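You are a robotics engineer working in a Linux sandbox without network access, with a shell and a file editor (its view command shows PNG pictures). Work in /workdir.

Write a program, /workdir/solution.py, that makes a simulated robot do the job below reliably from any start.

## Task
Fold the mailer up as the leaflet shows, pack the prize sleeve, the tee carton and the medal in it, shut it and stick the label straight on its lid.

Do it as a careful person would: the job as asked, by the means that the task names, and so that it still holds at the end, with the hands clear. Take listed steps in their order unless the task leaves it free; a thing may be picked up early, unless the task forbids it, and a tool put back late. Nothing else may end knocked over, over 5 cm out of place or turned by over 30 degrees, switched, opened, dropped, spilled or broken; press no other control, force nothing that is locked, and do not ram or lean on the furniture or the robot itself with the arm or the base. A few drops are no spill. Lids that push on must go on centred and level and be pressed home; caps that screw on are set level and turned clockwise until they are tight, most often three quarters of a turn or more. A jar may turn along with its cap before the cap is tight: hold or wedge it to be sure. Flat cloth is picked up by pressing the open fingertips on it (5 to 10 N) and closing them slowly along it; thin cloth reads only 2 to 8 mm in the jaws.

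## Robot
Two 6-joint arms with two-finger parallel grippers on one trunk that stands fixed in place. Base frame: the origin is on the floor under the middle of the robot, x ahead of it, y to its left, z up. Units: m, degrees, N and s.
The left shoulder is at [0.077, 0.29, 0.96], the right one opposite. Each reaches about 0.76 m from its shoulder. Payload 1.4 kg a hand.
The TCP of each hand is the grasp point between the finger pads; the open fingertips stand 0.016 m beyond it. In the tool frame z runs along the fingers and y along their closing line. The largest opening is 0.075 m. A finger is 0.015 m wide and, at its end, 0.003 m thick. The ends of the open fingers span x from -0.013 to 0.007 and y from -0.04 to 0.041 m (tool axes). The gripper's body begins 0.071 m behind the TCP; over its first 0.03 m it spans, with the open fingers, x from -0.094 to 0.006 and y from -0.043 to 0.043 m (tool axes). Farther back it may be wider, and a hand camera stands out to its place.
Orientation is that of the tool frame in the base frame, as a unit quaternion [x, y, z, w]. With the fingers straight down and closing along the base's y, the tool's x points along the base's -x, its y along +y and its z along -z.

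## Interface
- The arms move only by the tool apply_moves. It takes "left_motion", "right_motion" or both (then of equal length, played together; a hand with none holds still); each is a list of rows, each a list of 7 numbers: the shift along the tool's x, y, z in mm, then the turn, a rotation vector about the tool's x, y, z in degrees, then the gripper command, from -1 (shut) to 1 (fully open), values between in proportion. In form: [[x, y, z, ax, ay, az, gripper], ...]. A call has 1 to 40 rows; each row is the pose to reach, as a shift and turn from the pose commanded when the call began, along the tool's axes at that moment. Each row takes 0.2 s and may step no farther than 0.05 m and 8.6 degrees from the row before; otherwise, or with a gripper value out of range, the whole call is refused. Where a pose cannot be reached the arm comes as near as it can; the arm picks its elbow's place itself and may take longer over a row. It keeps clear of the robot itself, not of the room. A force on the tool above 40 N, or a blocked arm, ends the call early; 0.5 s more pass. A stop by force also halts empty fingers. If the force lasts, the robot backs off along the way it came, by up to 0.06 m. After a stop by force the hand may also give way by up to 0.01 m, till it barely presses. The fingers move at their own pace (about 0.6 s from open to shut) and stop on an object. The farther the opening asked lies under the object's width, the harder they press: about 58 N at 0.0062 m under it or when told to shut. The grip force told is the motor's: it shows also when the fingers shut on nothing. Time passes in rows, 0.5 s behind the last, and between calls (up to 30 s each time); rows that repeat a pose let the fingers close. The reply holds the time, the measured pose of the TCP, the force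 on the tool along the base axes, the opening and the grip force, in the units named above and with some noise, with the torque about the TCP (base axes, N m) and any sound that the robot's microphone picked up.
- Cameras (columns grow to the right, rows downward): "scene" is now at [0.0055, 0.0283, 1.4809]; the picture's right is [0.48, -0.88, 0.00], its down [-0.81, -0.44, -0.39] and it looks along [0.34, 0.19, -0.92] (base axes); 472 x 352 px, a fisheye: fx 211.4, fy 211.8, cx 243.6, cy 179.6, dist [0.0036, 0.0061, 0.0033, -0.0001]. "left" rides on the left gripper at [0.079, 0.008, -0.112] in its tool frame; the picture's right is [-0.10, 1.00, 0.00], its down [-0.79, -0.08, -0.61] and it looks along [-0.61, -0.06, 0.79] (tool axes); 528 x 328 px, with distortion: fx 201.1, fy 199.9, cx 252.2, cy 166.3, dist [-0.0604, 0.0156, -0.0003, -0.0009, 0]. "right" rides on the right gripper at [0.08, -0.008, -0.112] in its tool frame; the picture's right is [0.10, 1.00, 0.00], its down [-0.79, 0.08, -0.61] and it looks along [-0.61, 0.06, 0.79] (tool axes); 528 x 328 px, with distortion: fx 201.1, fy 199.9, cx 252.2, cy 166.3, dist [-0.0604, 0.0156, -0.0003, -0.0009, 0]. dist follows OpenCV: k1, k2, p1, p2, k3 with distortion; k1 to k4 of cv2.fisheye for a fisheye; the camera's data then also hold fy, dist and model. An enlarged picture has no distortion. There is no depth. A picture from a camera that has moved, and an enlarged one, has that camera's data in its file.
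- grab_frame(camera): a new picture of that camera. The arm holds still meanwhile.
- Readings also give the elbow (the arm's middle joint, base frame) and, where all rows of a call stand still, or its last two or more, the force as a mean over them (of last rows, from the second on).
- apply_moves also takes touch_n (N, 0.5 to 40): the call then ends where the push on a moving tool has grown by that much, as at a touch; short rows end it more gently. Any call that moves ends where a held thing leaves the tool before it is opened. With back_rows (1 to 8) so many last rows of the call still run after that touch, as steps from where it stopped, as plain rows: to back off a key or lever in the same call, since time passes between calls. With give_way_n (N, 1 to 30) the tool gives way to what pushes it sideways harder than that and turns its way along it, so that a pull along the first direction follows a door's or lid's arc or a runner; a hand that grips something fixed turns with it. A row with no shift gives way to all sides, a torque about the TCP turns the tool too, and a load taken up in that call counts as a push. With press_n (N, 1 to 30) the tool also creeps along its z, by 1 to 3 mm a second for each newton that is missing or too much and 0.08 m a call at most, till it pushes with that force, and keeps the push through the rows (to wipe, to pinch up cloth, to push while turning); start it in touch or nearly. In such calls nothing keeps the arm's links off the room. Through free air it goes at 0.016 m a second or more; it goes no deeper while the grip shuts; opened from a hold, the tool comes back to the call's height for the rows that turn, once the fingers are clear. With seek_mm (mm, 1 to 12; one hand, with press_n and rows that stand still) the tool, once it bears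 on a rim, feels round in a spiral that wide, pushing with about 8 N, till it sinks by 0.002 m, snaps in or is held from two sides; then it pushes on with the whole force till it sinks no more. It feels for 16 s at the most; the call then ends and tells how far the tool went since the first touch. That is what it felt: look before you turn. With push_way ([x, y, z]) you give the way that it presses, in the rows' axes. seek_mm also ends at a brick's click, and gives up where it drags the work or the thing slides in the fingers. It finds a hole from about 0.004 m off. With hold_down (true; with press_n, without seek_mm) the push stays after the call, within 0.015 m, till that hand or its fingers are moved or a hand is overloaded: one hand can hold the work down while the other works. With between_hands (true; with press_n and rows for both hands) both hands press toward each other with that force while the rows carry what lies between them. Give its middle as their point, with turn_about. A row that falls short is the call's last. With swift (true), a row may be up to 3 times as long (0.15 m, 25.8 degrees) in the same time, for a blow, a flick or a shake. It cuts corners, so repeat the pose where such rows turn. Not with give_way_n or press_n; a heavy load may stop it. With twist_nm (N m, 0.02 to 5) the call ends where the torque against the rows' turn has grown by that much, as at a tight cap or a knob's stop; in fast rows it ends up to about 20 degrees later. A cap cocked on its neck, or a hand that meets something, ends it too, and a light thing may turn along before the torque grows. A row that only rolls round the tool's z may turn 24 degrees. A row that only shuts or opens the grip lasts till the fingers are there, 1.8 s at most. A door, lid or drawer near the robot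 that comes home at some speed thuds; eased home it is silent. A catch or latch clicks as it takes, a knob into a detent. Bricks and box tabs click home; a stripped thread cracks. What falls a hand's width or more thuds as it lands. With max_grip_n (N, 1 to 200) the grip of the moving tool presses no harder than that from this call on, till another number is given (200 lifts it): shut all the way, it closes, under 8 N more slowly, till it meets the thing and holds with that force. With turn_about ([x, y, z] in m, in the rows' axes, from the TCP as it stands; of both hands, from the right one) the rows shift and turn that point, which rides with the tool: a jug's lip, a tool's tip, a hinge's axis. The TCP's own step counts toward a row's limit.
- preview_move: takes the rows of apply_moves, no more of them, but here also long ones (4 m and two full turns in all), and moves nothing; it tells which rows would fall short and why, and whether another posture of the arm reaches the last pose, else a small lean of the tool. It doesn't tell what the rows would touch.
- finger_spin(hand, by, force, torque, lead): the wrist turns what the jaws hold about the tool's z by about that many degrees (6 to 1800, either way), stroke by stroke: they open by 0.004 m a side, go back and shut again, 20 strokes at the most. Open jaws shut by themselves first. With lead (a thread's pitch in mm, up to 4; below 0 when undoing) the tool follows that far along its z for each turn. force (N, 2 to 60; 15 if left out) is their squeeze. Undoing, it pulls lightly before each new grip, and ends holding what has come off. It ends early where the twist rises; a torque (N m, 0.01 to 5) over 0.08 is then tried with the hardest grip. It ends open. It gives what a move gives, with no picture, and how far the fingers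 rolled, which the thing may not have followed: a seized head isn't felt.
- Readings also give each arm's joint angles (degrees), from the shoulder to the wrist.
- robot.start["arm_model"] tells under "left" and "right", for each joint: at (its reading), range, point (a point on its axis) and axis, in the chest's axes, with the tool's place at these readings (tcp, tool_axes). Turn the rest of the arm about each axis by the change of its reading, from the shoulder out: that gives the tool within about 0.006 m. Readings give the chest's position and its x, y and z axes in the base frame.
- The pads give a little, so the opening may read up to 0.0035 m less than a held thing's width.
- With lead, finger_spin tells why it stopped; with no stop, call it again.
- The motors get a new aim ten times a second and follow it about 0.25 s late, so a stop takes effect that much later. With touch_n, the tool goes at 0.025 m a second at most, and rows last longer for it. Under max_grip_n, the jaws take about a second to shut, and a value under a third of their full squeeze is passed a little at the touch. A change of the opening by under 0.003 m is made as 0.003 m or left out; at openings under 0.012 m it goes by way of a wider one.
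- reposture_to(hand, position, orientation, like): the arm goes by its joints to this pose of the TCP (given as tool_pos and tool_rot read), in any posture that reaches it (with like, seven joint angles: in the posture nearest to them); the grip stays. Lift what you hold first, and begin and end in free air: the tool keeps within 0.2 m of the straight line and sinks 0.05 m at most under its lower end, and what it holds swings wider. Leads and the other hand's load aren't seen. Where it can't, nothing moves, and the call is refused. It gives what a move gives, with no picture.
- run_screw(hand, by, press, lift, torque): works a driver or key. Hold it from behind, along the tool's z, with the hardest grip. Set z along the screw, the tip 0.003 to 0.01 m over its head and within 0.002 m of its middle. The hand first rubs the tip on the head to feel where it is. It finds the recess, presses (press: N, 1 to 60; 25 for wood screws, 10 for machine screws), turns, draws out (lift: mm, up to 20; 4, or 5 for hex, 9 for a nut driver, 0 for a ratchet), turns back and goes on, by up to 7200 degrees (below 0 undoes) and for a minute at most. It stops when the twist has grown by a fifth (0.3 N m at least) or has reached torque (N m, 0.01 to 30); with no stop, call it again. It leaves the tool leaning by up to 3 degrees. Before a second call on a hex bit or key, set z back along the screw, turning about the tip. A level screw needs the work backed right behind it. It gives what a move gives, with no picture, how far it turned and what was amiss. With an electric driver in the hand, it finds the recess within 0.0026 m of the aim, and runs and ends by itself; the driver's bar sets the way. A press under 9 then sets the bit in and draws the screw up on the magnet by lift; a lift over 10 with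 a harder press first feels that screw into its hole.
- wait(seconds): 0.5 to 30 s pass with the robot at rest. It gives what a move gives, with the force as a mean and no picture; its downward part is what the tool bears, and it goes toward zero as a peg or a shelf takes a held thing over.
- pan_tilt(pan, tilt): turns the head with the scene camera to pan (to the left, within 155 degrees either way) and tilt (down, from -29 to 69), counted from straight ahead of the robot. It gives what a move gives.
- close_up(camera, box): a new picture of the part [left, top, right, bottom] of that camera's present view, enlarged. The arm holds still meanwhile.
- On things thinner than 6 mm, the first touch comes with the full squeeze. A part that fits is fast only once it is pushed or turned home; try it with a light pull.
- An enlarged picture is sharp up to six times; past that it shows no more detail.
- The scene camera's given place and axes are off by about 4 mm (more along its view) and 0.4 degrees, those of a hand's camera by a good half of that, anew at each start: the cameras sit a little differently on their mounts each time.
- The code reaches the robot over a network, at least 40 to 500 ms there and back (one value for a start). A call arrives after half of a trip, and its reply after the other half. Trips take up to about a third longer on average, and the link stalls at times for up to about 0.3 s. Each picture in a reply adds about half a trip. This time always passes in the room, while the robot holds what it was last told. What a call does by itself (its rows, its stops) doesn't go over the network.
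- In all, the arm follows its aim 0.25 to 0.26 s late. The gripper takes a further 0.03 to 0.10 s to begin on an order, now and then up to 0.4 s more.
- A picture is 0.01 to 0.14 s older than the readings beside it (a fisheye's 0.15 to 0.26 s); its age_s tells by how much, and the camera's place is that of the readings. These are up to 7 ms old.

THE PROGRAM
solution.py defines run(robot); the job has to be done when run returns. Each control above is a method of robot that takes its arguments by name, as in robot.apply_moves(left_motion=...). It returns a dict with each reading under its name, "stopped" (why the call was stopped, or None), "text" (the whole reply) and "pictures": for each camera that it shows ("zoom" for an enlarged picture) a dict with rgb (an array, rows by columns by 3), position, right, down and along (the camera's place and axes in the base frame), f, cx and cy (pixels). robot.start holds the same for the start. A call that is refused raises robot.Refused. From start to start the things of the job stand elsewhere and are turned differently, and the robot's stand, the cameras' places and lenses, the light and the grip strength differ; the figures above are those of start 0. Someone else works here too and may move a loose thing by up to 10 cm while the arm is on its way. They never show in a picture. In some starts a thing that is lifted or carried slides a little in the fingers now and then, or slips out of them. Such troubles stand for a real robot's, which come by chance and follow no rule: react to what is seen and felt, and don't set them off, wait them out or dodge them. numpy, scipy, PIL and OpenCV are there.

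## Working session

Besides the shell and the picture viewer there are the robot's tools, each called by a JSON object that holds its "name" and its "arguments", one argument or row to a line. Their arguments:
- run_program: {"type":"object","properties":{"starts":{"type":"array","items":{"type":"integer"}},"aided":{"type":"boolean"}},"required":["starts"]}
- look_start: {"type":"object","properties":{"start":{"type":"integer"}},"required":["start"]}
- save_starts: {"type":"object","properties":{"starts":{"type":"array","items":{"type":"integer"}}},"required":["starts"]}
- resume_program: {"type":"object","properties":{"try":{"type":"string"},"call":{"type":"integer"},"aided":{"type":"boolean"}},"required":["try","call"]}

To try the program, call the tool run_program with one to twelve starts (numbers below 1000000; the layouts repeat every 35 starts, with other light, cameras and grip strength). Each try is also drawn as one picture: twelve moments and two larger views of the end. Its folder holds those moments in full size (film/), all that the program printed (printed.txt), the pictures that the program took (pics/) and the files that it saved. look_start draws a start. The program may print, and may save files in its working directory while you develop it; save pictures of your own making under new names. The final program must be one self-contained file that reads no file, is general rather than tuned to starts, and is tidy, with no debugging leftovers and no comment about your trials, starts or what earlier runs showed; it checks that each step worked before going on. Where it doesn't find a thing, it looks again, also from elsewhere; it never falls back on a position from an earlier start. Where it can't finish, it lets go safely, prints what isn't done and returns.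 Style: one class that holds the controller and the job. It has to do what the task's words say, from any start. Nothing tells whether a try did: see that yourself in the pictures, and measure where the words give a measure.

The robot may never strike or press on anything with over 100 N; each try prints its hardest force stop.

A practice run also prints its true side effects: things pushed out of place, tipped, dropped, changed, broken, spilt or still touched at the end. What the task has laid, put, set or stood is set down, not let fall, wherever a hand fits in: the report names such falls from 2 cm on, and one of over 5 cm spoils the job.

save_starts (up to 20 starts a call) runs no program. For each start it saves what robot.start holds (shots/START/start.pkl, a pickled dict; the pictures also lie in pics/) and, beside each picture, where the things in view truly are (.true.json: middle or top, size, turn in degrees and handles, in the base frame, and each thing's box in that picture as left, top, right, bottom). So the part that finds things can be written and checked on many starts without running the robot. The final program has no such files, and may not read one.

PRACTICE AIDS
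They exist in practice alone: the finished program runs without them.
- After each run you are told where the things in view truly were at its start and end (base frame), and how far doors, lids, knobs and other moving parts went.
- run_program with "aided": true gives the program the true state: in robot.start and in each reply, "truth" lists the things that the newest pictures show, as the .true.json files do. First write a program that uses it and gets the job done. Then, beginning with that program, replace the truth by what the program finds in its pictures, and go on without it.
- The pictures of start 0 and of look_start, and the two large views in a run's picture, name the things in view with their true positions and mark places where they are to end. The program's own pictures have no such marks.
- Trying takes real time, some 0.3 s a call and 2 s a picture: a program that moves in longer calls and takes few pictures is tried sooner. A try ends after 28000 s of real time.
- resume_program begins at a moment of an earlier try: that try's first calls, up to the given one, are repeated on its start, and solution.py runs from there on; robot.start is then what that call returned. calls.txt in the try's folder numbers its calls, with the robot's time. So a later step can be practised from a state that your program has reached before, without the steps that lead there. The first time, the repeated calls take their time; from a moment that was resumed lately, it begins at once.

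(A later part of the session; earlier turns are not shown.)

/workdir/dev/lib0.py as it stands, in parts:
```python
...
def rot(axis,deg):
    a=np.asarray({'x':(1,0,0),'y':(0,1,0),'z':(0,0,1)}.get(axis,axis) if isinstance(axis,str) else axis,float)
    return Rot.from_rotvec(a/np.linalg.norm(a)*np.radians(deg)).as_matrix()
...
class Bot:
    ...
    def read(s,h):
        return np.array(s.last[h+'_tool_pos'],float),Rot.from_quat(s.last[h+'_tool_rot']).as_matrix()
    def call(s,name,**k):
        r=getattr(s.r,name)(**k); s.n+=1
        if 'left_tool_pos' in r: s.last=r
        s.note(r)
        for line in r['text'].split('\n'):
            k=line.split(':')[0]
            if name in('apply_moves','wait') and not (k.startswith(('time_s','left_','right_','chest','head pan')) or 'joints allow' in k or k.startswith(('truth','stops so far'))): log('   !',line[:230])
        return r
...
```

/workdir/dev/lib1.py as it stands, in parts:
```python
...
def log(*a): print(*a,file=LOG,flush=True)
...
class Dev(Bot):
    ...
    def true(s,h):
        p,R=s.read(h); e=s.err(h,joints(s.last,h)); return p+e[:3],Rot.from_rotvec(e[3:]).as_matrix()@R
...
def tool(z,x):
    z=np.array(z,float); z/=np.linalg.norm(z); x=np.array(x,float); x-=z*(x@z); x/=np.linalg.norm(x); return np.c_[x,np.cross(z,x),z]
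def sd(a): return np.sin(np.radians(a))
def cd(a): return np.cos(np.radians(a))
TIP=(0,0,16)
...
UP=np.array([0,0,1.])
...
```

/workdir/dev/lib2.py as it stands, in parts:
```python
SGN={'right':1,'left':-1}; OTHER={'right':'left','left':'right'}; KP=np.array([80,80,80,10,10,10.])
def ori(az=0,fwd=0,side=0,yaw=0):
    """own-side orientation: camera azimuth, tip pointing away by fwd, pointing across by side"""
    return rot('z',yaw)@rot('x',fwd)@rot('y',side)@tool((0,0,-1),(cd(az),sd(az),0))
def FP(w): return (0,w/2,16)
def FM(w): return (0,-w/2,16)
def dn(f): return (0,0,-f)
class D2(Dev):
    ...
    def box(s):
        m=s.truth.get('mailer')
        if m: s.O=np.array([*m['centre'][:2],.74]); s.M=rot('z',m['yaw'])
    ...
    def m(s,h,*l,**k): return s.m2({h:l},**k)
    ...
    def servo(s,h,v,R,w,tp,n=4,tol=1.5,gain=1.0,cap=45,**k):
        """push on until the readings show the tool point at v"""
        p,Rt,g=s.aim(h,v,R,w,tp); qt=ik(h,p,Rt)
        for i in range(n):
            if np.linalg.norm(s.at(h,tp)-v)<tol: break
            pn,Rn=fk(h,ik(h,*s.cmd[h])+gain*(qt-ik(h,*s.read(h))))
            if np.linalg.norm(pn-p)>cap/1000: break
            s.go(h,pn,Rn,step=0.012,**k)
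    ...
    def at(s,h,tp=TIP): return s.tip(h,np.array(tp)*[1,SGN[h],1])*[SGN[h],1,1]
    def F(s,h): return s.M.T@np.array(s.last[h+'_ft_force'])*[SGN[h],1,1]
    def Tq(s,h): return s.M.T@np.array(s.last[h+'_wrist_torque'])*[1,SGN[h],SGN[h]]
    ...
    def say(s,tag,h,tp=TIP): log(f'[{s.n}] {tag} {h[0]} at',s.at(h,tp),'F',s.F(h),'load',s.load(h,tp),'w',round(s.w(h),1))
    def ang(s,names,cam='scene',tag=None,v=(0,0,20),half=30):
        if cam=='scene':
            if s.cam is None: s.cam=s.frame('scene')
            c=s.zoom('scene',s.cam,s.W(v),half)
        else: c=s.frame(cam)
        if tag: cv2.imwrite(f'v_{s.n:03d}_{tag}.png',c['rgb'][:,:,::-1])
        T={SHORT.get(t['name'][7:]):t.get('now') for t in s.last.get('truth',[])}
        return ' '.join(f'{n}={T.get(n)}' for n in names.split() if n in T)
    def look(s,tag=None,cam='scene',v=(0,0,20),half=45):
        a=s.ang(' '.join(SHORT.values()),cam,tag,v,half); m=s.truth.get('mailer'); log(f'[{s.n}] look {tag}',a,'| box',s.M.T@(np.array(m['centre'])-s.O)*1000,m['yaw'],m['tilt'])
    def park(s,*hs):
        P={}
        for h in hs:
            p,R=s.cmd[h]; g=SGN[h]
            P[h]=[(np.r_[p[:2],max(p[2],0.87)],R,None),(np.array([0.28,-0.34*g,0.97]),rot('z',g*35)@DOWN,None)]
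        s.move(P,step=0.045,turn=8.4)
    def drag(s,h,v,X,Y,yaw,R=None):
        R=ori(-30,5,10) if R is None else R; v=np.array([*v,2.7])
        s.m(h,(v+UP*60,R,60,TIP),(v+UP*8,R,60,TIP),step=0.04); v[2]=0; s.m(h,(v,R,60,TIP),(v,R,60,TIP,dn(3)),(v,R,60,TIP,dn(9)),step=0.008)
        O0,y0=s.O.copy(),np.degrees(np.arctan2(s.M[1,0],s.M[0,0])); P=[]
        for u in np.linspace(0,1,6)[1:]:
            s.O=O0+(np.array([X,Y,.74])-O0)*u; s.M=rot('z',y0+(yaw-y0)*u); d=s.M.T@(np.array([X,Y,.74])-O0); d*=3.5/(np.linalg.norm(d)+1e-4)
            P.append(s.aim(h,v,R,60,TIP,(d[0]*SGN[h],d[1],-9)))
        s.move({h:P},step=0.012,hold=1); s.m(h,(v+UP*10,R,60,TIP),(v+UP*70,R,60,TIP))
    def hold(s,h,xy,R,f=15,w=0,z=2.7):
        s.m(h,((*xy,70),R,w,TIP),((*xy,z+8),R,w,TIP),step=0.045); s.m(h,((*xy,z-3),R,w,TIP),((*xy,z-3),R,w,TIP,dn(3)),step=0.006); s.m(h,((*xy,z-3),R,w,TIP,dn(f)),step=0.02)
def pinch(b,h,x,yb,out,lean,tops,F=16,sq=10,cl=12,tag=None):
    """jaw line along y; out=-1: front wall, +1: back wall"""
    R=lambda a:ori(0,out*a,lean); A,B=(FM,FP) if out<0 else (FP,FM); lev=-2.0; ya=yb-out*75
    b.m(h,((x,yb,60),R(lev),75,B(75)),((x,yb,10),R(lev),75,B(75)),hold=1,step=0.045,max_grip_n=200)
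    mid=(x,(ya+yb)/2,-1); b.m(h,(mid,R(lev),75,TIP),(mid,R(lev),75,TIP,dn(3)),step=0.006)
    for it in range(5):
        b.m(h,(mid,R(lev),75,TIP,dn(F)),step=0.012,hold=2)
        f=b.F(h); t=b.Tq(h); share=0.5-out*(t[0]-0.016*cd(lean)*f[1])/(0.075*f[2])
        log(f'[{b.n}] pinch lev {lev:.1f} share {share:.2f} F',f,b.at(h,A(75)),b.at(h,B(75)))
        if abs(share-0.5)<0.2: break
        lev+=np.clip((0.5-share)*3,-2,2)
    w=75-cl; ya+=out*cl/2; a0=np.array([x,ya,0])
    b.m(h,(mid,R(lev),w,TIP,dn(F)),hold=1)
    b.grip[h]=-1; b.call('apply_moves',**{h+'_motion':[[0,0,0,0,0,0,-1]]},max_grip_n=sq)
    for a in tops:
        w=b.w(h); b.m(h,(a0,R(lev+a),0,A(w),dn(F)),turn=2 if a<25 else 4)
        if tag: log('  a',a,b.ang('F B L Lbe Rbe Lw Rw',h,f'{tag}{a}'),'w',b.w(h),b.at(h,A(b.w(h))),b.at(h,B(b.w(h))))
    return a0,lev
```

View /workdir/t.png

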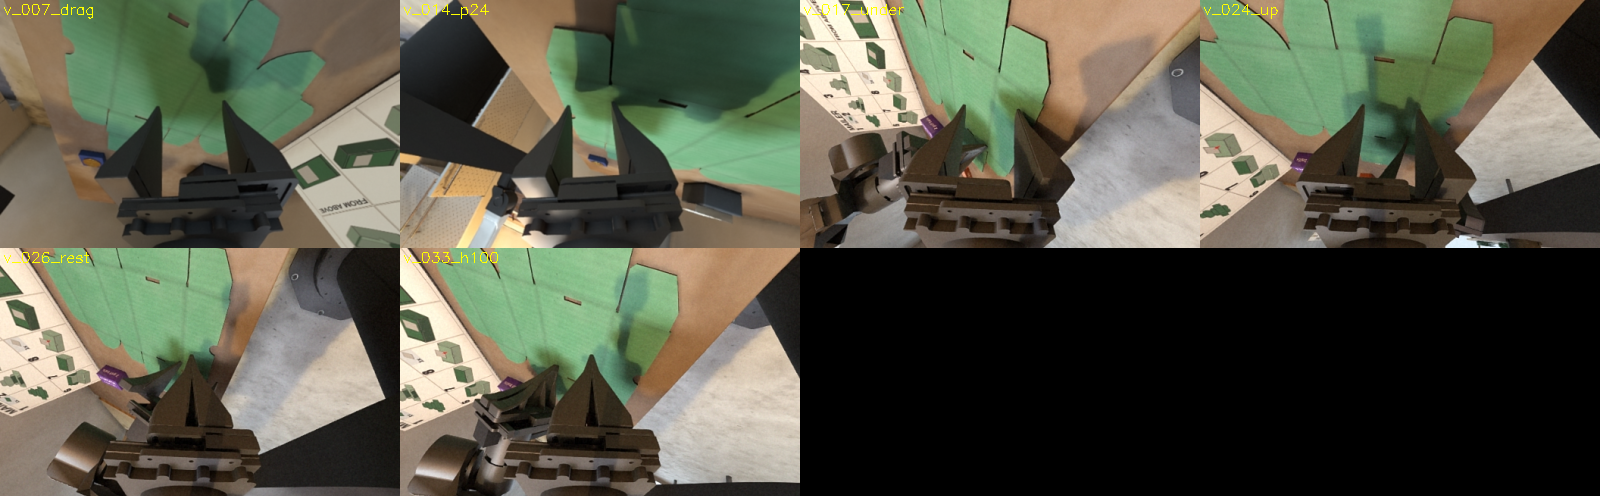

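```bash
cd /workdir; cat > dev/e21.py <<'E'
def trial(b,h,x,yb,out,lean,sq,F=20,cl=12,name='F',want=0.5,steps=(3,6,10)):
    R=lambda a:ori(0,out*a,lean); A,B=(FM,FP) if out<0 else (FP,FM); lev=-2.0; ya=yb-out*75
    b.m(h,((x,yb,50),R(lev),75,B(75)),((x,yb,9),R(lev),75,B(75)),step=0.045,max_grip_n=200)
    mid=(x,(ya+yb)/2,-1); b.m(h,(mid,R(lev),75,TIP),(mid,R(lev),75,TIP,dn(3)),step=0.006)
    for it in range(4):
        b.m(h,(mid,R(lev),75,TIP,dn(F)),step=0.02,hold=1)
        f=b.F(h); t=b.Tq(h); share=0.5-out*(t[0]-0.016*cd(lean)*f[1])/(0.075*f[2])
        if abs(share-want)<0.15: break
        lev+=np.clip((want-share)*3,-2,2)
    G=lambda:f"w{b.w(h):.1f} g{b.last[h+'_finger_force']:.0f} B{b.at(h,B(b.w(h)))[1:]}"
    line=f'{name} lean {lean} sq {sq} lev {lev:.1f} sh {share:.2f} {G()}'
    w=75-cl; b.m(h,(mid,R(lev),w,TIP,dn(F)),hold=1); line+=' |cl '+G()
    a0=b.at(h,A(b.w(h))); a0[2]=0; a0[0]=x; wc=w
    if sq: b.grip[h]=-1; wc=0; b.call('apply_moves',**{h+'_motion':[[0,0,0,0,0,0,-1]]},max_grip_n=sq); line+=' |sq '+G()
    w=b.w(h)
    for a in steps:
        b.m(h,(a0,R(lev+a),wc,A(w),dn(F)),turn=2); line+=f' |{a}: '+b.ang(name,h,f'{name}{a}' if a==steps[0] else None)+' '+G()
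        if b.w(h)<45: break
    log(line)
    b.m(h,(a0,R(lev+3),75,A(75),dn(F))); b.m(h,(a0,R(lev+3),75,A(75)),(a0+UP*60,R(0),75,A(75))); b.ang('F',h); b.box()
def run(robot):
    b=D2(robot); L,Rr='left','right'; b.dz={'left':0,'right':-3}
    b.call('pan_tilt',pan=0,tilt=60); b.park(L,Rr)
    b.drag(L,(30,30),0.44,0.05,-90); b.ang('F',L); b.box()
    for lean,sq in((0,0),(30,0),(0,10),(30,10),(15,0),(15,14)):
        trial(b,L,55,-112,-1,lean,sq)
        trial(b,L,90,108,1,lean,sq,cl=9,name='B')
    b.look(None,L)
E
dev/mk e21; python3 dev/dry.py 12 0.43 0.05 -90 2>&1 | tail
```

```text
calls 146 time 162
```

{"name": "run_program", "arguments": {
  "starts": [12],
  "aided": true
}}

```text
start 12: the program ran to its end; ended at 228 s after 192 calls; force stops 1, the hardest at 40 N; side effects: none; picture: runs/033_start12/film.png
truly, at the start (base frame, m): mailer middle [0.384, 0.056, 0.741], turned -91.0 degrees; prize sleeve middle [0.609, 0.286, 0.761], turned -170.0 degrees; mailer inside top [0.388, 0.056, 0.743], turned -91.0 degrees; tee carton middle [0.455, 0.383, 0.749], turned 111.0 degrees; medal middle [0.355, -0.209, 0.749], turned -172.0 degrees; label middle [0.602, -0.17, 0.804], turned -97.0 degrees; mailer right front ear middle [0.307, -0.044, 0.741], turned to -0.0 degrees (shut 90.0, open 0.0); mailer right outer wall middle [0.383, -0.056, 0.741], turned to -0.0 degrees (shut 90.0, open 0.0); mailer right wall top middle [0.383, -0.088, 0.741], turned to -0.0 degrees (shut 90.0, open 0.0); mailer front wall middle [0.307, 0.057, 0.741], turned to 0.0 degrees (shut 90.0, open 0.0); mailer right inner wall middle [0.382, -0.119, 0.741], turned to -0.0 degrees (shut 90.0, open 0.0); mailer right back ear middle [0.459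, -0.046, 0.741], turned to 0.0 degrees (shut 90.0, open 0.0); mailer left front ear middle [0.309, 0.158, 0.741], turned to -0.0 degrees (shut 90.0, open 0.0); mailer back wall middle [0.462, 0.055, 0.741], turned to -0.0 degrees (shut 90.0, open 0.0); mailer left outer wall middle [0.385, 0.168, 0.741], turned to -0.0 degrees (shut 90.0, open 0.0); mailer right lid wing middle [0.537, -0.038, 0.741], turned to 0.0 degrees (shut 90.0, open 0.0)
truly, at the end (base frame, m): mailer middle [0.406, 0.052, 0.742], turned -91.0 degrees; prize sleeve middle [0.609, 0.286, 0.761], turned -170.0 degrees; mailer inside top [0.41, 0.052, 0.743], turned -91.0 degrees; tee carton middle [0.455, 0.383, 0.749], turned 111.0 degrees; medal middle [0.355, -0.209, 0.749], turned -172.0 degrees; label middle [0.602, -0.17, 0.804], turned -97.0 degrees; mailer left back ear middle [0.485, 0.152, 0.742], turned to 0.3 degrees (shut 90.0, open 0.0); mailer left outer wall middle [0.409, 0.164, 0.741], turned to -0.0 degrees (shut 90.0, open 0.0); mailer left lid wing middle [0.562, 0.141, 0.742], turned to 0.2 degrees (shut 90.0, open 0.0); mailer left wall top middle [0.41, 0.196, 0.742], turned to 0.4 degrees (shut 90.0, open 0.0); mailer back wall middle [0.484, 0.051, 0.742], turned to 0.3 degrees (shut 90.0, open 0.0); mailer left inner wall middle [0.41, 0.227, 0.742], turned to 0.0 degrees (shut 90.0, open 0.0); mailer lid middle [0.56, 0.049, 0.742], turned to -0.4 degrees (shut 90.0, open 0.0); mailer left front ear middle [0.333, 0.155, 0.742], turned to 0.3 degrees (shut 90.0, open 0.0); mailer front wall middle [0.329, 0.054, 0.742], turned to 0.0 degrees (shut 90.0, open 0.0); mailer tuck flap middle [0.632, 0.047, 0.742], turned to 0.2 degrees (shut 90.0, open 0.0)
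truly, parts that move: mailer right front ear turns from 90 (shut) to 0 (open) degrees: -0 at the start, -0 to -0 on the way, 0 at the end; mailer right outer wall turns from 90 (shut) to 0 (open) degrees: -0 at the start, -0 to 0.2 on the way, 0 at the end; mailer right wall top turns from 90 (shut) to 0 (open) degrees: -0 at the start, -0 to -0 on the way, -0 at the end; mailer front wall turns from 90 (shut) to 0 (open) degrees: 0 at the start, 0 to 11.6 on the way, 0 at the end; mailer right inner wall turns from 90 (shut) to 0 (open) degrees: -0 at the start, -0 to -0 on the way, -0 at the end; mailer right back ear turns from 90 (shut) to 0 (open) degrees: 0 at the start, 0 to 0 on the way, 0 at the end; mailer left front ear turns from 90 (shut) to 0 (open) degrees: -0 at the start, -0 to 0.3 on the way, 0.3 at the end; mailer back wall turns from 90 (shut) to 0 (open) degrees: -0 at the start, -0 to 12.3 on the way, 0.3 at the end
```

```bash
cd /workdir; cat $(ls -d runs/* | tail -1)/log.txt; dev/lg 4 400 >/dev/null
```

```text
F lean 0 sq 0 lev -1.3 sh -0.00 w74.4 g0 B[-114.1   -5. ] |cl w64.6 g8 B[-107.6   -4.6] |3: F=3.3 w64.6 g7 B[-108.2   -1.7] |6: F=6.9 w64.5 g7 B[-107.7    1.7] |10: F=11.5 w64.3 g6 B[-106.7    5.9]
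B lean 0 sq 0 lev -2.0 sh 0.45 w75.0 g0 B[104.9  -7.3] |cl w66.8 g5 B[101.   -6.9] |3: B=4.6 w66.8 g4 B[101.4  -3. ] |6: B=8.4 w66.6 g4 B[100.9   0.8] |10: B=11.9 w66.5 g3 B[100.    5.5]
F lean 30 sq 0 lev -2.2 sh 0.36 w74.5 g0 B[-114.9   -3. ] |cl w63.8 g6 B[-108.9   -2.6] |3: F=1.9 w63.8 g7 B[-109.2   -0.8] |6: F=5.3 w63.6 g6 B[-108.6    2.6] |10: F=9.3 w63.4 g5 B[-107.5    6.8]
B lean 30 sq 0 lev -2.0 sh 0.41 w74.8 g0 B[106.9  -4.3] |cl w67.5 g10 B[103.8  -4.3] |3: B=3.6 w67.3 g9 B[104.3  -0.5] |6: B=6.6 w67.3 g9 B[103.3   3.4] |10: B=10.1 w67.0 g7 B[102.4   7.5]
F lean 0 sq 10 lev -1.6 sh -0.02 w74.7 g0 B[-114.   -5.] |cl w63.8 g6 B[-107.7   -4.8] |sq w61.9 g13 B[-107.5   -4.8] |3: F=3.5 w61.8 g12 B[-108.1   -1.6] |6: F=7.0 w61.6 g12 B[-107.2    1.5] |10: F=11.5 w61.5 g10 B[-106.2    6. ]
B lean 0 sq 10 lev -2.7 sh 1.07 w74.8 g0 B[104.2  -6.3] |cl w65.8 g0 B[100.9  -7. ] |sq w61.1 g10 B[99.9 -6.7] |3: B=4.4 w60.9 g9 B[99.7 -2.8] |6: B=7.7 w60.7 g9 B[99.4  0.4] |10: B=12.3 w60.6 g8 B[98.5  4.9]
F lean 30 sq 10 lev -1.3 sh 0.60 w74.5 g0 B[-113.4   -2.3] |cl w65.1 g15 B[-107.5   -2.2] |sq w63.0 g12 B[-107.2   -2.2] |3: F=3.6 w63.0 g12 B[-108.1    1.2] |6: F=7.0 w62.8 g11 B[-107.5    4.7] |10: F=11.6 w62.7 g10 B[-106.5    9. ]
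B lean 30 sq 10 lev -2.5 sh 1.02 w74.5 g0 B[105.   -4.2] |cl w66.6 g0 B[102.3  -4.4] |sq w59.5 g13 B[101.4  -4.2] |3: B=4.8 w59.4 g12 B[101.7   0.4] |6: B=7.1 w59.2 g12 B[101.1   3.5] |10: B=10.5 w59.2 g11 B[100.1   7.7]
F lean 15 sq 0 lev -1.5 sh 0.64 w75.0 g0 B[-114.    -3.2] |cl w64.6 g10 B[-107.    -3.5] |3: F=2.9 w64.6 g10 B[-108.5   -0.8] |6: F=5.9 w64.5 g9 B[-107.9    2.5] |10: F=10.9 w64.3 g8 B[-106.8    7.4]
   ! stopped in row 2 (left hand): the force on the tool passed its limit at 40 N (the readings are from after the stop); the commanded pose is now the measured one
B lean 15 sq 0 lev -2.6 sh 1.01 w74.8 g0 B[104.9  -4.6] |cl w66.1 g2 B[101.7  -1.6] |3: B=0.4 w65.8 g1 B[101.7  -2.5] |6: B=0.3 w65.7 g0 B[100.8   0.6] |10: B=0.3 w65.5 g0 B[99.6  5.6]
F lean 15 sq 14 lev -2.0 sh 0.42 w74.5 g0 B[-113.7   -3.4] |cl w64.0 g10 B[-107.5   -3.6] |sq w64.0 g9 B[-107.5   -3.6] |3: F=2.4 w64.0 g9 B[-109.    -0.8] |6: F=5.7 w63.1 g13 B[-108.2    2. ] |10: F=10.2 w63.0 g12 B[-107.3    6.6]
B lean 15 sq 14 lev -2.7 sh 1.06 w74.8 g0 B[105.7  -5. ] |cl w65.8 g0 B[102.8  -5.6] |sq w62.5 g9 B[102.   -5.3] |3: B=3.6 w62.4 g16 B[102.3  -1.6] |6: B=6.9 w62.2 g16 B[101.7   1.4] |10: B=11.7 w61.9 g14 B[100.8   5.5]
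[192] look None F=0.0 B=0.3 L=-0.4 T=0.2 Lo=-0.0 Lt=0.4 Li=0.0 Lfe=0.3 Lbe=0.3 Lw=0.2 Rbe=0.0 | box [0. 0. 2.] -91.0 0
```

```bash
cd /workdir; python3 - <<'E'
s=open('dev/lib2.py').read()
s=s[:s.index('def pinch(')]+'''def pinch(b,h,E,out,lean,tops,F=18,sq=11,cl=10,tag=None,names='F B L Lbe Rbe Lw Rw Ri Li Rt Lt Ro Lo Rfe Lfe'):
    """E: landing point of the outer finger, out: direction from the inner to the outer finger"""
    out=np.array([*out,0.]); ax=np.cross(out,UP); cam=np.array([1.,0,0]) if abs(out[1])>.5 else np.array([0,-1.,0])
    R0=tool(-UP,cam)@rot('y',-lean); R=lambda a:rot(ax,a)@R0; A,B=(FM,FP) if R0[:,1]@out>0 else (FP,FM); lev=-2.0; E=np.array([*E,0.])
    b.m(h,(E+UP*50,R(lev),75,B(75)),(E+UP*10,R(lev),75,B(75)),step=0.045,max_grip_n=200)
    mid=E-out*37.5-UP; b.m(h,(mid,R(lev),75,TIP),(mid,R(lev),75,TIP,dn(3)),step=0.005)
    b.m(h,(mid,R(lev),75,TIP,dn(F)),step=0.015,hold=1)
    w=75-cl; b.m(h,(mid,R(lev),w,TIP,dn(F)),hold=1)
    b.grip[h]=-1; b.call('apply_moves',**{h+'_motion':[[0,0,0,0,0,0,-1]]},max_grip_n=sq)
    w=b.w(h); a0=b.at(h,A(w)); a0[2]=0; w0=w
    for a in tops:
        b.m(h,(a0,R(lev+a),0,A(w),dn(F)),turn=2 if a<15 else 4); w=b.w(h)
        if tag: log(f'[{b.n}]  a',a,b.ang(names,h,f'{tag}{a}'),f'w {w:.1f}',b.at(h,A(w)),b.at(h,B(w)))
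        if w<w0-8-a*.3: log('slipped'); break
    return a0,lambda a:R(lev+a),A
'''
open('dev/lib2.py','w').write(s)
E
cat > dev/e22.py <<'E'
def run(robot):
    b=D2(robot); L,Rr='left','right'; b.dz={'left':0,'right':-3}
    b.call('pan_tilt',pan=0,tilt=60); b.park(L,Rr)
    a0,R,A=pinch(b,L,(90,108),(0,1),15,(3,10,20,30,40,50,58,66),tag='b')
    b.m(L,(a0,R(35),0,A(b.w(L)),dn(18)),turn=4); log(b.ang('B L Lbe Lw',L,'back'),b.w(L))
    b.m(L,(a0,R(35),75,A(75),dn(18)),(a0,R(50),75,A(75),dn(18)),(a0,R(50),75,A(75)),(a0+[20,-40,50],R(40),75,A(75))); b.look('off',L); b.box(); b.park(L)
    b.drag(Rr,(30,0),0.455,0.04,-90); b.look('drag',Rr); b.box(); b.park(Rr)
    a0,Rp,A=pinch(b,L,(55,-112),(0,-1),30,(3,10,24),tag='p')
    R=lambda f:ori(0,f,15); B=FP(50)
    b.m(Rr,((50,-125,60),R(48),50,B),((50,-120,14),R(48),50,B)); b.m(Rr,((50,-114,5),R(48),50,B),((50,-92,5),R(48),50,B),step=0.01); b.say('under',Rr,B)
    log(b.ang('F',Rr,'under'))
    b.m(L,(a0,Rp(24),75,A(75),dn(16)),(a0,Rp(12),75,A(75),dn(16)),turn=6)
    arc=lambda a,r:(50,-49-r*cd(a),1.4+r*sd(a))
    b.m(Rr,*[(arc(a,44),R(min(48,95-a)),50,B) for a in (15,30,45,60,75,88)],hold=1); b.say('up',Rr,B); b.servo(Rr,arc(88,44),R(7),50,B); b.say('up',Rr,B)
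    log(b.ang('F',Rr,'up'))
    b.m(Rr,(arc(55,46),R(35),50,B),(arc(45,75),R(25),50,B),((50,-110,80),R(25),0,TIP)); log('rest',b.ang('F',Rr,'rest'))
    H=ori(-20,5,38)
    b.m(L,(a0,Rp(12),75,A(75)),(a0+UP*80,ori(0,0,30),75,FM(75)),max_grip_n=200); b.look(None,L); b.box()
    b.hold(L,(45,28),H,18); b.say('hold',L)
    def stick(a,r=42,t=4): return (50,-49-r*cd(a)-t*sd(a),1.4+r*sd(a)-t*cd(a))
    a0=40
    for top,T in((100,0),(100,20),(125,0),(145,0),(145,20),(160,0),(175,0)):
        As=np.arange(a0-25,top+1,5.)
        b.m(Rr,(stick(As[0],70),R(25),0,TIP),*[(stick(a),R(25),0,TIP) for a in As[::2]],(stick(top),R(25),0,TIP),hold=1)
        b.say('lag',Rr); b.servo(Rr,stick(top),R(25),0,TIP,cap=70); b.say('top',Rr)
        if T: b.call('wait',seconds=T)
        f=b.F(Rr); held=b.ang('F',Rr,f'h{top}')
        b.m(Rr,*[(stick(a,46),R(25),0,TIP) for a in np.linspace(top,a0-25,6)],(stick(a0-25,70),R(25),0,TIP),hold=1)
        rest=b.ang('F',Rr); log(f'[{b.n}]',top,T,'held',held,'rest',rest,f)
        if rest: a0=min(float(rest[2:]),80)
        if a0<15: return
    b.call('wait',seconds=30); log(b.ang('F',Rr,'end'))
E
dev/mk e22; python3 dev/dry.py 12 0.43 0.05 -90 2>&1 | tail
```

```text
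call 46 right body 0.201
call 47 right body 0.202
calls 90 time 128
```

{"name": "run_program", "arguments": {
  "starts": [12],
  "aided": true
}}

```text
start 12: the program ran to its end; ended at 91 s after 58 calls; force stops 0; side effects: pz box is still touched; picture: runs/034_start12/film.png
truly, at the start (base frame, m): mailer middle [0.384, 0.056, 0.741], turned -91.0 degrees; prize sleeve middle [0.609, 0.286, 0.761], turned -170.0 degrees; mailer inside top [0.388, 0.056, 0.743], turned -91.0 degrees; tee carton middle [0.455, 0.383, 0.749], turned 111.0 degrees; medal middle [0.355, -0.209, 0.749], turned -172.0 degrees; label middle [0.602, -0.17, 0.804], turned -97.0 degrees; mailer right front ear middle [0.307, -0.044, 0.741], turned to -0.0 degrees (shut 90.0, open 0.0); mailer right outer wall middle [0.383, -0.056, 0.741], turned to -0.0 degrees (shut 90.0, open 0.0); mailer right wall top middle [0.383, -0.088, 0.741], turned to -0.0 degrees (shut 90.0, open 0.0); mailer front wall middle [0.307, 0.057, 0.741], turned to 0.0 degrees (shut 90.0, open 0.0); mailer right inner wall middle [0.382, -0.119, 0.741], turned to -0.0 degrees (shut 90.0, open 0.0); mailer right back ear middle [0.459, -0.046, 0.741], turned to 0.0 degrees (shut 90.0, open 0.0); mailer left front ear middle [0.309, 0.158, 0.741], turned to -0.0 degrees (shut 90.0, open 0.0); mailer back wall middle [0.462, 0.055, 0.741], turned to -0.0 degrees (shut 90.0, open 0.0); mailer left outer wall middle [0.385, 0.168, 0.741], turned to -0.0 degrees (shut 90.0, open 0.0); mailer right lid wing middle [0.537, -0.038, 0.741], turned to 0.0 degrees (shut 90.0, open 0.0)
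truly, at the end (base frame, m): mailer middle [0.448, 0.048, 0.741], turned -81.0 degrees; prize sleeve middle [0.609, 0.286, 0.761], turned -170.0 degrees; mailer inside top [0.452, 0.049, 0.743], turned -81.0 degrees; tee carton middle [0.455, 0.383, 0.749], turned 111.0 degrees; medal middle [0.355, -0.209, 0.749], turned -172.0 degrees; label middle [0.602, -0.17, 0.804], turned -97.0 degrees; mailer left outer wall middle [0.429, 0.159, 0.742], turned to 0.5 degrees (shut 90.0, open 0.0); mailer right front ear middle [0.39, -0.064, 0.745], turned to -0.0 degrees (shut 90.0, open 0.0); mailer left back ear middle [0.506, 0.16, 0.745], turned to 0.2 degrees (shut 90.0, open 0.0); mailer back wall middle [0.524, 0.061, 0.745], turned to 7.0 degrees (shut 90.0, open 0.0); mailer front wall middle [0.372, 0.036, 0.745], turned to 8.1 degrees (shut 90.0, open 0.0); mailer left wall top middle [0.424, 0.19, 0.742], turned to 0.1 degrees (shut 90.0, open 0.0); mailer left front ear middle [0.357, 0.135, 0.746], turned to 0.5 degrees (shut 90.0, open 0.0); mailer left inner wall middle [0.419, 0.221, 0.742], turned to -0.0 degrees (shut 90.0, open 0.0); mailer left lid wing middle [0.583, 0.164, 0.754], turned to 0.0 degrees (shut 90.0, open 0.0); mailer lid middle [0.598, 0.073, 0.754], turned to -0.5 degrees (shut 90.0, open 0.0)
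truly, parts that move: mailer right front ear turns from 90 (shut) to 0 (open) degrees: -0 at the start, -0 to -0 on the way, -0 at the end; mailer right outer wall turns from 90 (shut) to 0 (open) degrees: -0 at the start, -0 to 0.4 on the way, 0.3 at the end; mailer right wall top turns from 90 (shut) to 0 (open) degrees: -0 at the start, -0.1 to -0 on the way, -0.1 at the end; mailer front wall turns from 90 (shut) to 0 (open) degrees: 0 at the start, 0 to 25.7 on the way, 8.1 at the end; mailer right inner wall turns from 90 (shut) to 0 (open) degrees: -0 at the start, -0.1 to -0 on the way, -0.1 at the end; mailer right back ear turns from 90 (shut) to 0 (open) degrees: 0 at the start, 0 to 0 on the way, -0 at the end; mailer left front ear turns from 90 (shut) to 0 (open) degrees: -0 at the start, -0 to 0.5 on the way, 0.5 at the end; mailer back wall turns from 90 (shut) to 0 (open) degrees: -0 at the start, -0 to 18.4 on the way, 7 at the end
```

```bash
cd /workdir; dev/lg 5 320
```

```text
[8]  a 3 B=3.1 w 63.9 [93.2 39.1 -1.8] [ 93.6 103.   -0.7]
[10]  a 10 B=8.8 Lbe=7.4 w 61.3 [92.7 40.  -1.5] [ 92.8 100.7   7.2]
[12]  a 20 B=18.2 Lbe=13.4 w 60.7 [92.3 38.7 -1.1] [92.4 96.6 17.1]
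[14]  a 30 B=5.1 w 35.8 [93.3 42.  -1.1] [92.9 74.  14.9]
slipped
B=5.2 13.799999999999999
[19] look off B=5.6 | box [-0.9 -7.   2. ] -89.0 0
[25] look drag B=6.9 | box [ -2. -13.   2.] -86.0 0
[32]  a 3 F=2.4 B=6.9 w 63.8 [ 60.8 -44.2  -0.5] [  60.2 -108.     0.1]
[34]  a 10 F=9.8 B=6.9 w 63.4 [ 60.4 -43.9  -0.7] [  59.9 -106.8    7. ]
[36]  a 24 F=25.7 B=6.9 w 60.4 [ 59.8 -43.3   0. ] [ 59.6 -99.8  21.6]
[39] under r at [ 51.1 -93.1   6. ] F [1.2 0.1 0.5] load [-0.3  1.4 -1.8] w 49.0
F=25.7
[42] up r at [ 54.9 -53.6  44.9] F [ 2.1 -1.6  0.1] load [-0.8  0.2 -0.4] w 49.0
[46] up r at [ 52.1 -52.2  44.4] F [1.2 1.5 0.9] load [-2.2  1.5 -0.2] w 49.0
F=9.8
rest F=9.8
[51] look None F=9.8 B=7.0 | box [-5.6  6.4  6. ] -81.0 5
[54] hold l at [47.7 26.3 -0.9] F [ 0.4 -0.7 19.6] load [ -0.4   0.1 -17.9] w 0.0
[55] lag r at [ 49.6 -46.1  44.6] F [-0.2 -1.5 -0.1] load [-0.1  0.6 -1. ] w 0.0
[55] top r at [ 49.6 -46.1  44.6] F [-0.2 -1.5 -0.1] load [-0.1  0.6 -1. ] w 0.0
[58] 100 0 held F=8.1 rest F=8.1 [-0.2 -1.5 -0.1]
```

View /workdir/t.png

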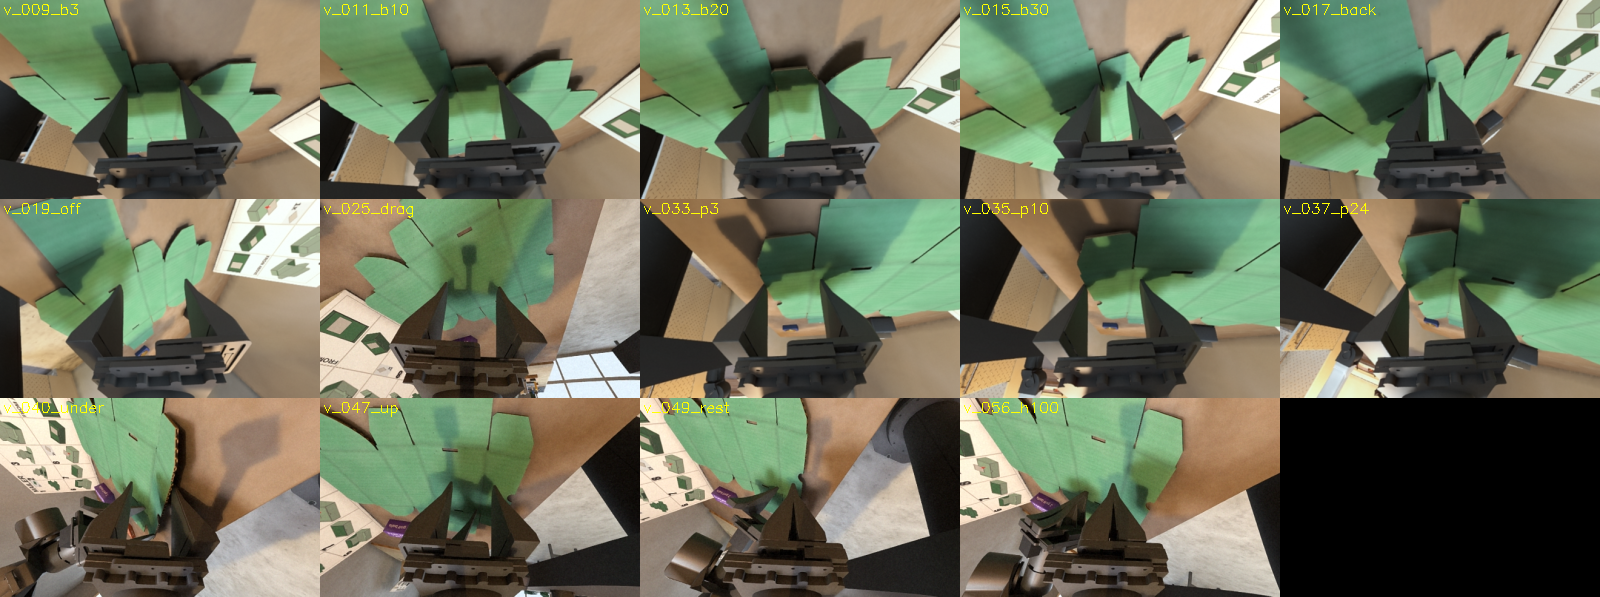

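```bash
cd /workdir; cat >> dev/lib2.py <<'E'
def unpinch(b,h,a0,R,A,a):
    b.m(h,(a0,R(a),75,A(75),dn(12)),hold=1); b.m(h,(a0,R(a),75,A(75)),(a0+UP*60,R(a/2),75,A(75)),max_grip_n=200)
def lift(b,h,dz=70):
    p=b.at(h); R=b.M.T@b.true(h)[1]; g=SGN[h]; R=np.array([g,1,1.])[:,None]*R*np.array([1,g,1.])[None]
    b.m(h,(p,R,None,TIP),(p+UP*dz,R,None,TIP),step=0.03)
E
cat > dev/e23.py <<'E'
def run(robot):
    b=D2(robot); L,Rr='left','right'; b.dz={'left':0,'right':-3}
    b.call('pan_tilt',pan=0,tilt=60); b.park(L,Rr)
    b.drag(L,(30,30),0.455,0.04,-90); b.look('drag',L); b.box()
    a0,Rp,A=pinch(b,L,(55,-112),(0,-1),30,(3,10,28),tag='p')
    unpinch(b,L,a0,Rp,A,28); b.look(None,L); b.box()
    H=ori(0,0,35); b.hold(L,(55,5),H,18,w=34); b.say('hold',L)
    R=lambda f:ori(0,f,15); B=FP(40)
    b.m(Rr,((50,-125,60),R(48),40,B),((50,-120,12),R(48),40,B)); b.m(Rr,((50,-116,0),R(48),40,B),((50,-98,0),R(48),40,B),step=0.007); b.say('under',Rr,B)
    log(b.ang('F',Rr,'under'))
    arc=lambda a,r:(50,-49-r*cd(a),1.4+r*sd(a))
    for a,r,f in ((15,48,48),(35,46,45),(60,44,30),(90,42,10)):
        b.m(Rr,(arc(a,r),R(f),40,B),step=0.012); b.say('up',Rr,B); log(b.ang('F',Rr,f'up{a}'))
    b.m(Rr,(arc(55,46),R(35),40,B),(arc(35,75),R(25),40,B),((50,-110,80),R(25),0,TIP)); log('rest',b.ang('F',Rr,'rest'))
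    lift(b,L); b.look(None,L); b.box()
    b.hold(L,(165,0),ori(0,0,30),18,w=60); b.say('hold',L)
    def stick(a,r=42,t=4): return (40,-49-r*cd(a)-t*sd(a),1.4+r*sd(a)-t*cd(a))
    a0=40
    for top,T in((100,0),(100,20),(125,0),(145,0),(145,20),(160,0),(175,0)):
        As=np.arange(a0-25,top+1,5.)
        b.m(Rr,(stick(As[0],70),R(25),0,TIP),*[(stick(a),R(25),0,TIP) for a in As[::2]],(stick(top),R(25),0,TIP),hold=1)
        b.say('lag',Rr); b.servo(Rr,stick(top),R(25),0,TIP,cap=70); b.say('top',Rr)
        if T: b.call('wait',seconds=T)
        f=b.F(Rr); held=b.ang('F',Rr,f'h{top}')
        b.m(Rr,*[(stick(a,46),R(25),0,TIP) for a in np.linspace(top,a0-25,6)],(stick(a0-25,70),R(25),0,TIP),hold=1)
        rest=b.ang('F',Rr); log(f'[{b.n}]',top,T,'held',held,'rest',rest,f)
        if rest: a0=min(float(rest[2:]),80)
        if a0<15: return
    b.call('wait',seconds=30); log(b.ang('F',Rr,'end'))
E
dev/mk e23; python3 dev/dry.py 12 0.44 0.05 -90 2>&1 | tail
```

```text
call 25 right body 0.205
call 26 right body 0.204
calls 74 time 105
```

{"name": "run_program", "arguments": {
  "starts": [12],
  "aided": true
}}

```text
start 12: the program ran to its end; ended at 66 s after 47 calls; force stops 1, the hardest at 40 N; side effects: pz box left inner is still touched; picture: runs/035_start12/film.png
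truly, at the start (base frame, m): mailer middle [0.384, 0.056, 0.741], turned -91.0 degrees; prize sleeve middle [0.609, 0.286, 0.761], turned -170.0 degrees; mailer inside top [0.388, 0.056, 0.743], turned -91.0 degrees; tee carton middle [0.455, 0.383, 0.749], turned 111.0 degrees; medal middle [0.355, -0.209, 0.749], turned -172.0 degrees; label middle [0.602, -0.17, 0.804], turned -97.0 degrees; mailer right front ear middle [0.307, -0.044, 0.741], turned to -0.0 degrees (shut 90.0, open 0.0); mailer right outer wall middle [0.383, -0.056, 0.741], turned to -0.0 degrees (shut 90.0, open 0.0); mailer right wall top middle [0.383, -0.088, 0.741], turned to -0.0 degrees (shut 90.0, open 0.0); mailer front wall middle [0.307, 0.057, 0.741], turned to 0.0 degrees (shut 90.0, open 0.0); mailer right inner wall middle [0.382, -0.119, 0.741], turned to -0.0 degrees (shut 90.0, open 0.0); mailer right back ear middle [0.459, -0.046, 0.741], turned to 0.0 degrees (shut 90.0, open 0.0); mailer left front ear middle [0.309, 0.158, 0.741], turned to -0.0 degrees (shut 90.0, open 0.0); mailer back wall middle [0.462, 0.055, 0.741], turned to -0.0 degrees (shut 90.0, open 0.0); mailer left outer wall middle [0.385, 0.168, 0.741], turned to -0.0 degrees (shut 90.0, open 0.0); mailer right lid wing middle [0.537, -0.038, 0.741], turned to 0.0 degrees (shut 90.0, open 0.0)
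truly, at the end (base frame, m): mailer middle [0.449, 0.044, 0.742], turned -88.0 degrees; prize sleeve middle [0.609, 0.286, 0.761], turned -170.0 degrees; mailer inside top [0.453, 0.044, 0.743], turned -88.0 degrees; tee carton middle [0.455, 0.383, 0.749], turned 111.0 degrees; medal middle [0.355, -0.209, 0.749], turned -172.0 degrees; label middle [0.602, -0.17, 0.804], turned -97.0 degrees; mailer left inner wall middle [0.444, 0.218, 0.741], turned to 0.1 degrees (shut 90.0, open 0.0); mailer left wall top middle [0.445, 0.187, 0.741], turned to -0.1 degrees (shut 90.0, open 0.0); mailer left outer wall middle [0.446, 0.156, 0.742], turned to -0.0 degrees (shut 90.0, open 0.0); mailer front wall middle [0.372, 0.041, 0.744], turned to 5.0 degrees (shut 90.0, open 0.0); mailer right front ear middle [0.376, -0.06, 0.744], turned to -0.0 degrees (shut 90.0, open 0.0); mailer left front ear middle [0.37, 0.143, 0.744], turned to 0.0 degrees (shut 90.0, open 0.0); mailer left back ear middle [0.522, 0.147, 0.742], turned to 0.9 degrees (shut 90.0, open 0.0); mailer right outer wall middle [0.452, -0.068, 0.742], turned to 0.1 degrees (shut 90.0, open 0.0); mailer right wall top middle [0.453, -0.1, 0.742], turned to 0.0 degrees (shut 90.0, open 0.0); mailer right inner wall middle [0.454, -0.131, 0.742], turned to 0.0 degrees (shut 90.0, open 0.0)
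truly, parts that move: mailer right front ear turns from 90 (shut) to 0 (open) degrees: -0 at the start, -0 to -0 on the way, -0 at the end; mailer right outer wall turns from 90 (shut) to 0 (open) degrees: -0 at the start, -0 to 0.1 on the way, 0.1 at the end; mailer right wall top turns from 90 (shut) to 0 (open) degrees: -0 at the start, -0 to -0 on the way, 0 at the end; mailer front wall turns from 90 (shut) to 0 (open) degrees: 0 at the start, 0 to 20.7 on the way, 5 at the end; mailer right inner wall turns from 90 (shut) to 0 (open) degrees: -0 at the start, -0 to -0 on the way, 0 at the end; mailer right back ear turns from 90 (shut) to 0 (open) degrees: 0 at the start, 0 to 0 on the way, 0 at the end; mailer left front ear turns from 90 (shut) to 0 (open) degrees: -0 at the start, -0 to -0 on the way, 0 at the end; mailer back wall turns from 90 (shut) to 0 (open) degrees: -0 at the start, -0 to -0 on the way, 0 at the end
```

```bash
cd /workdir; dev/lg 5 320
```

```text
[7] look drag | box [ -5. -15.   2.] -93.0 0
[13]  a 3 F=2.6 w 62.5 [ 58.4 -46.2  -0.9] [  58.3 -108.7    0. ]
[15]  a 10 F=9.9 w 62.4 [ 58.3 -45.5  -0.6] [  58.3 -107.4    7.3]
   ! stopped in row 3 (left hand): the force on the tool passed its limit at 40 N (the readings are from after the stop); the commanded pose is now the measured one
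[17]  a 28 F=3.4 w 58.0 [ 54.8 -44.4   2.7] [  55.1 -100.    18.9]
[21] look None F=3.4 | box [1.  0.1 2. ] -93.0 0
[24] hold l at [59.2  4.3 -0.7] F [-0.7 -0.2 18. ] load [ -0.6  -0.1 -17.6] w 33.9
[26] under r at [  50.1 -110.4    1. ] F [  3.1 -16.2  16.3] load [-2.1  9.  -7.8] w 40.0
F=3.4
[28] up r at [  53.2 -102.4    3.7] F [-0.1 -1.6 -1.7] load [0.6 0.1 1.8] w 40.0
F=6.5
[30] up r at [  54.1 -100.5   11.4] F [-0.1 -1.8 -2.9] load [0.9 1.  2.9] w 40.2
F=13.8
[32] up r at [ 59.4 -93.5  19.8] F [ 0.1 -1.9 -3.1] load [0.7 1.6 5. ] w 40.4
F=20.7
[34] up r at [ 50.8 -46.8  44.6] F [ 3.  -2.4 -0.2] load [-0.  -0.3 -0.1] w 40.0
F=5.0
rest F=5.0
[39] look None F=5.0 | box [-0.5  9.   2. ] -88.0 0
[42] hold l at [169.3  -1.5  -1.1] F [-1.   0.8 17.1] load [ -0.6  -0.1 -17.5] w 59.8
[43] lag r at [ 41.5 -46.1  43.1] F [ 0.7 -2.1 -1.8] load [ 0.1 -0.3  0.2] w 0.0
[44] top r at [ 40.9 -44.8  43.1] F [ 1.4 -1.9 -0.4] load [ 0.  -0.6  0.8] w 0.0
[47] 100 0 held F=5.0 rest F=5.0 [ 1.4 -1.9 -0.4]
```

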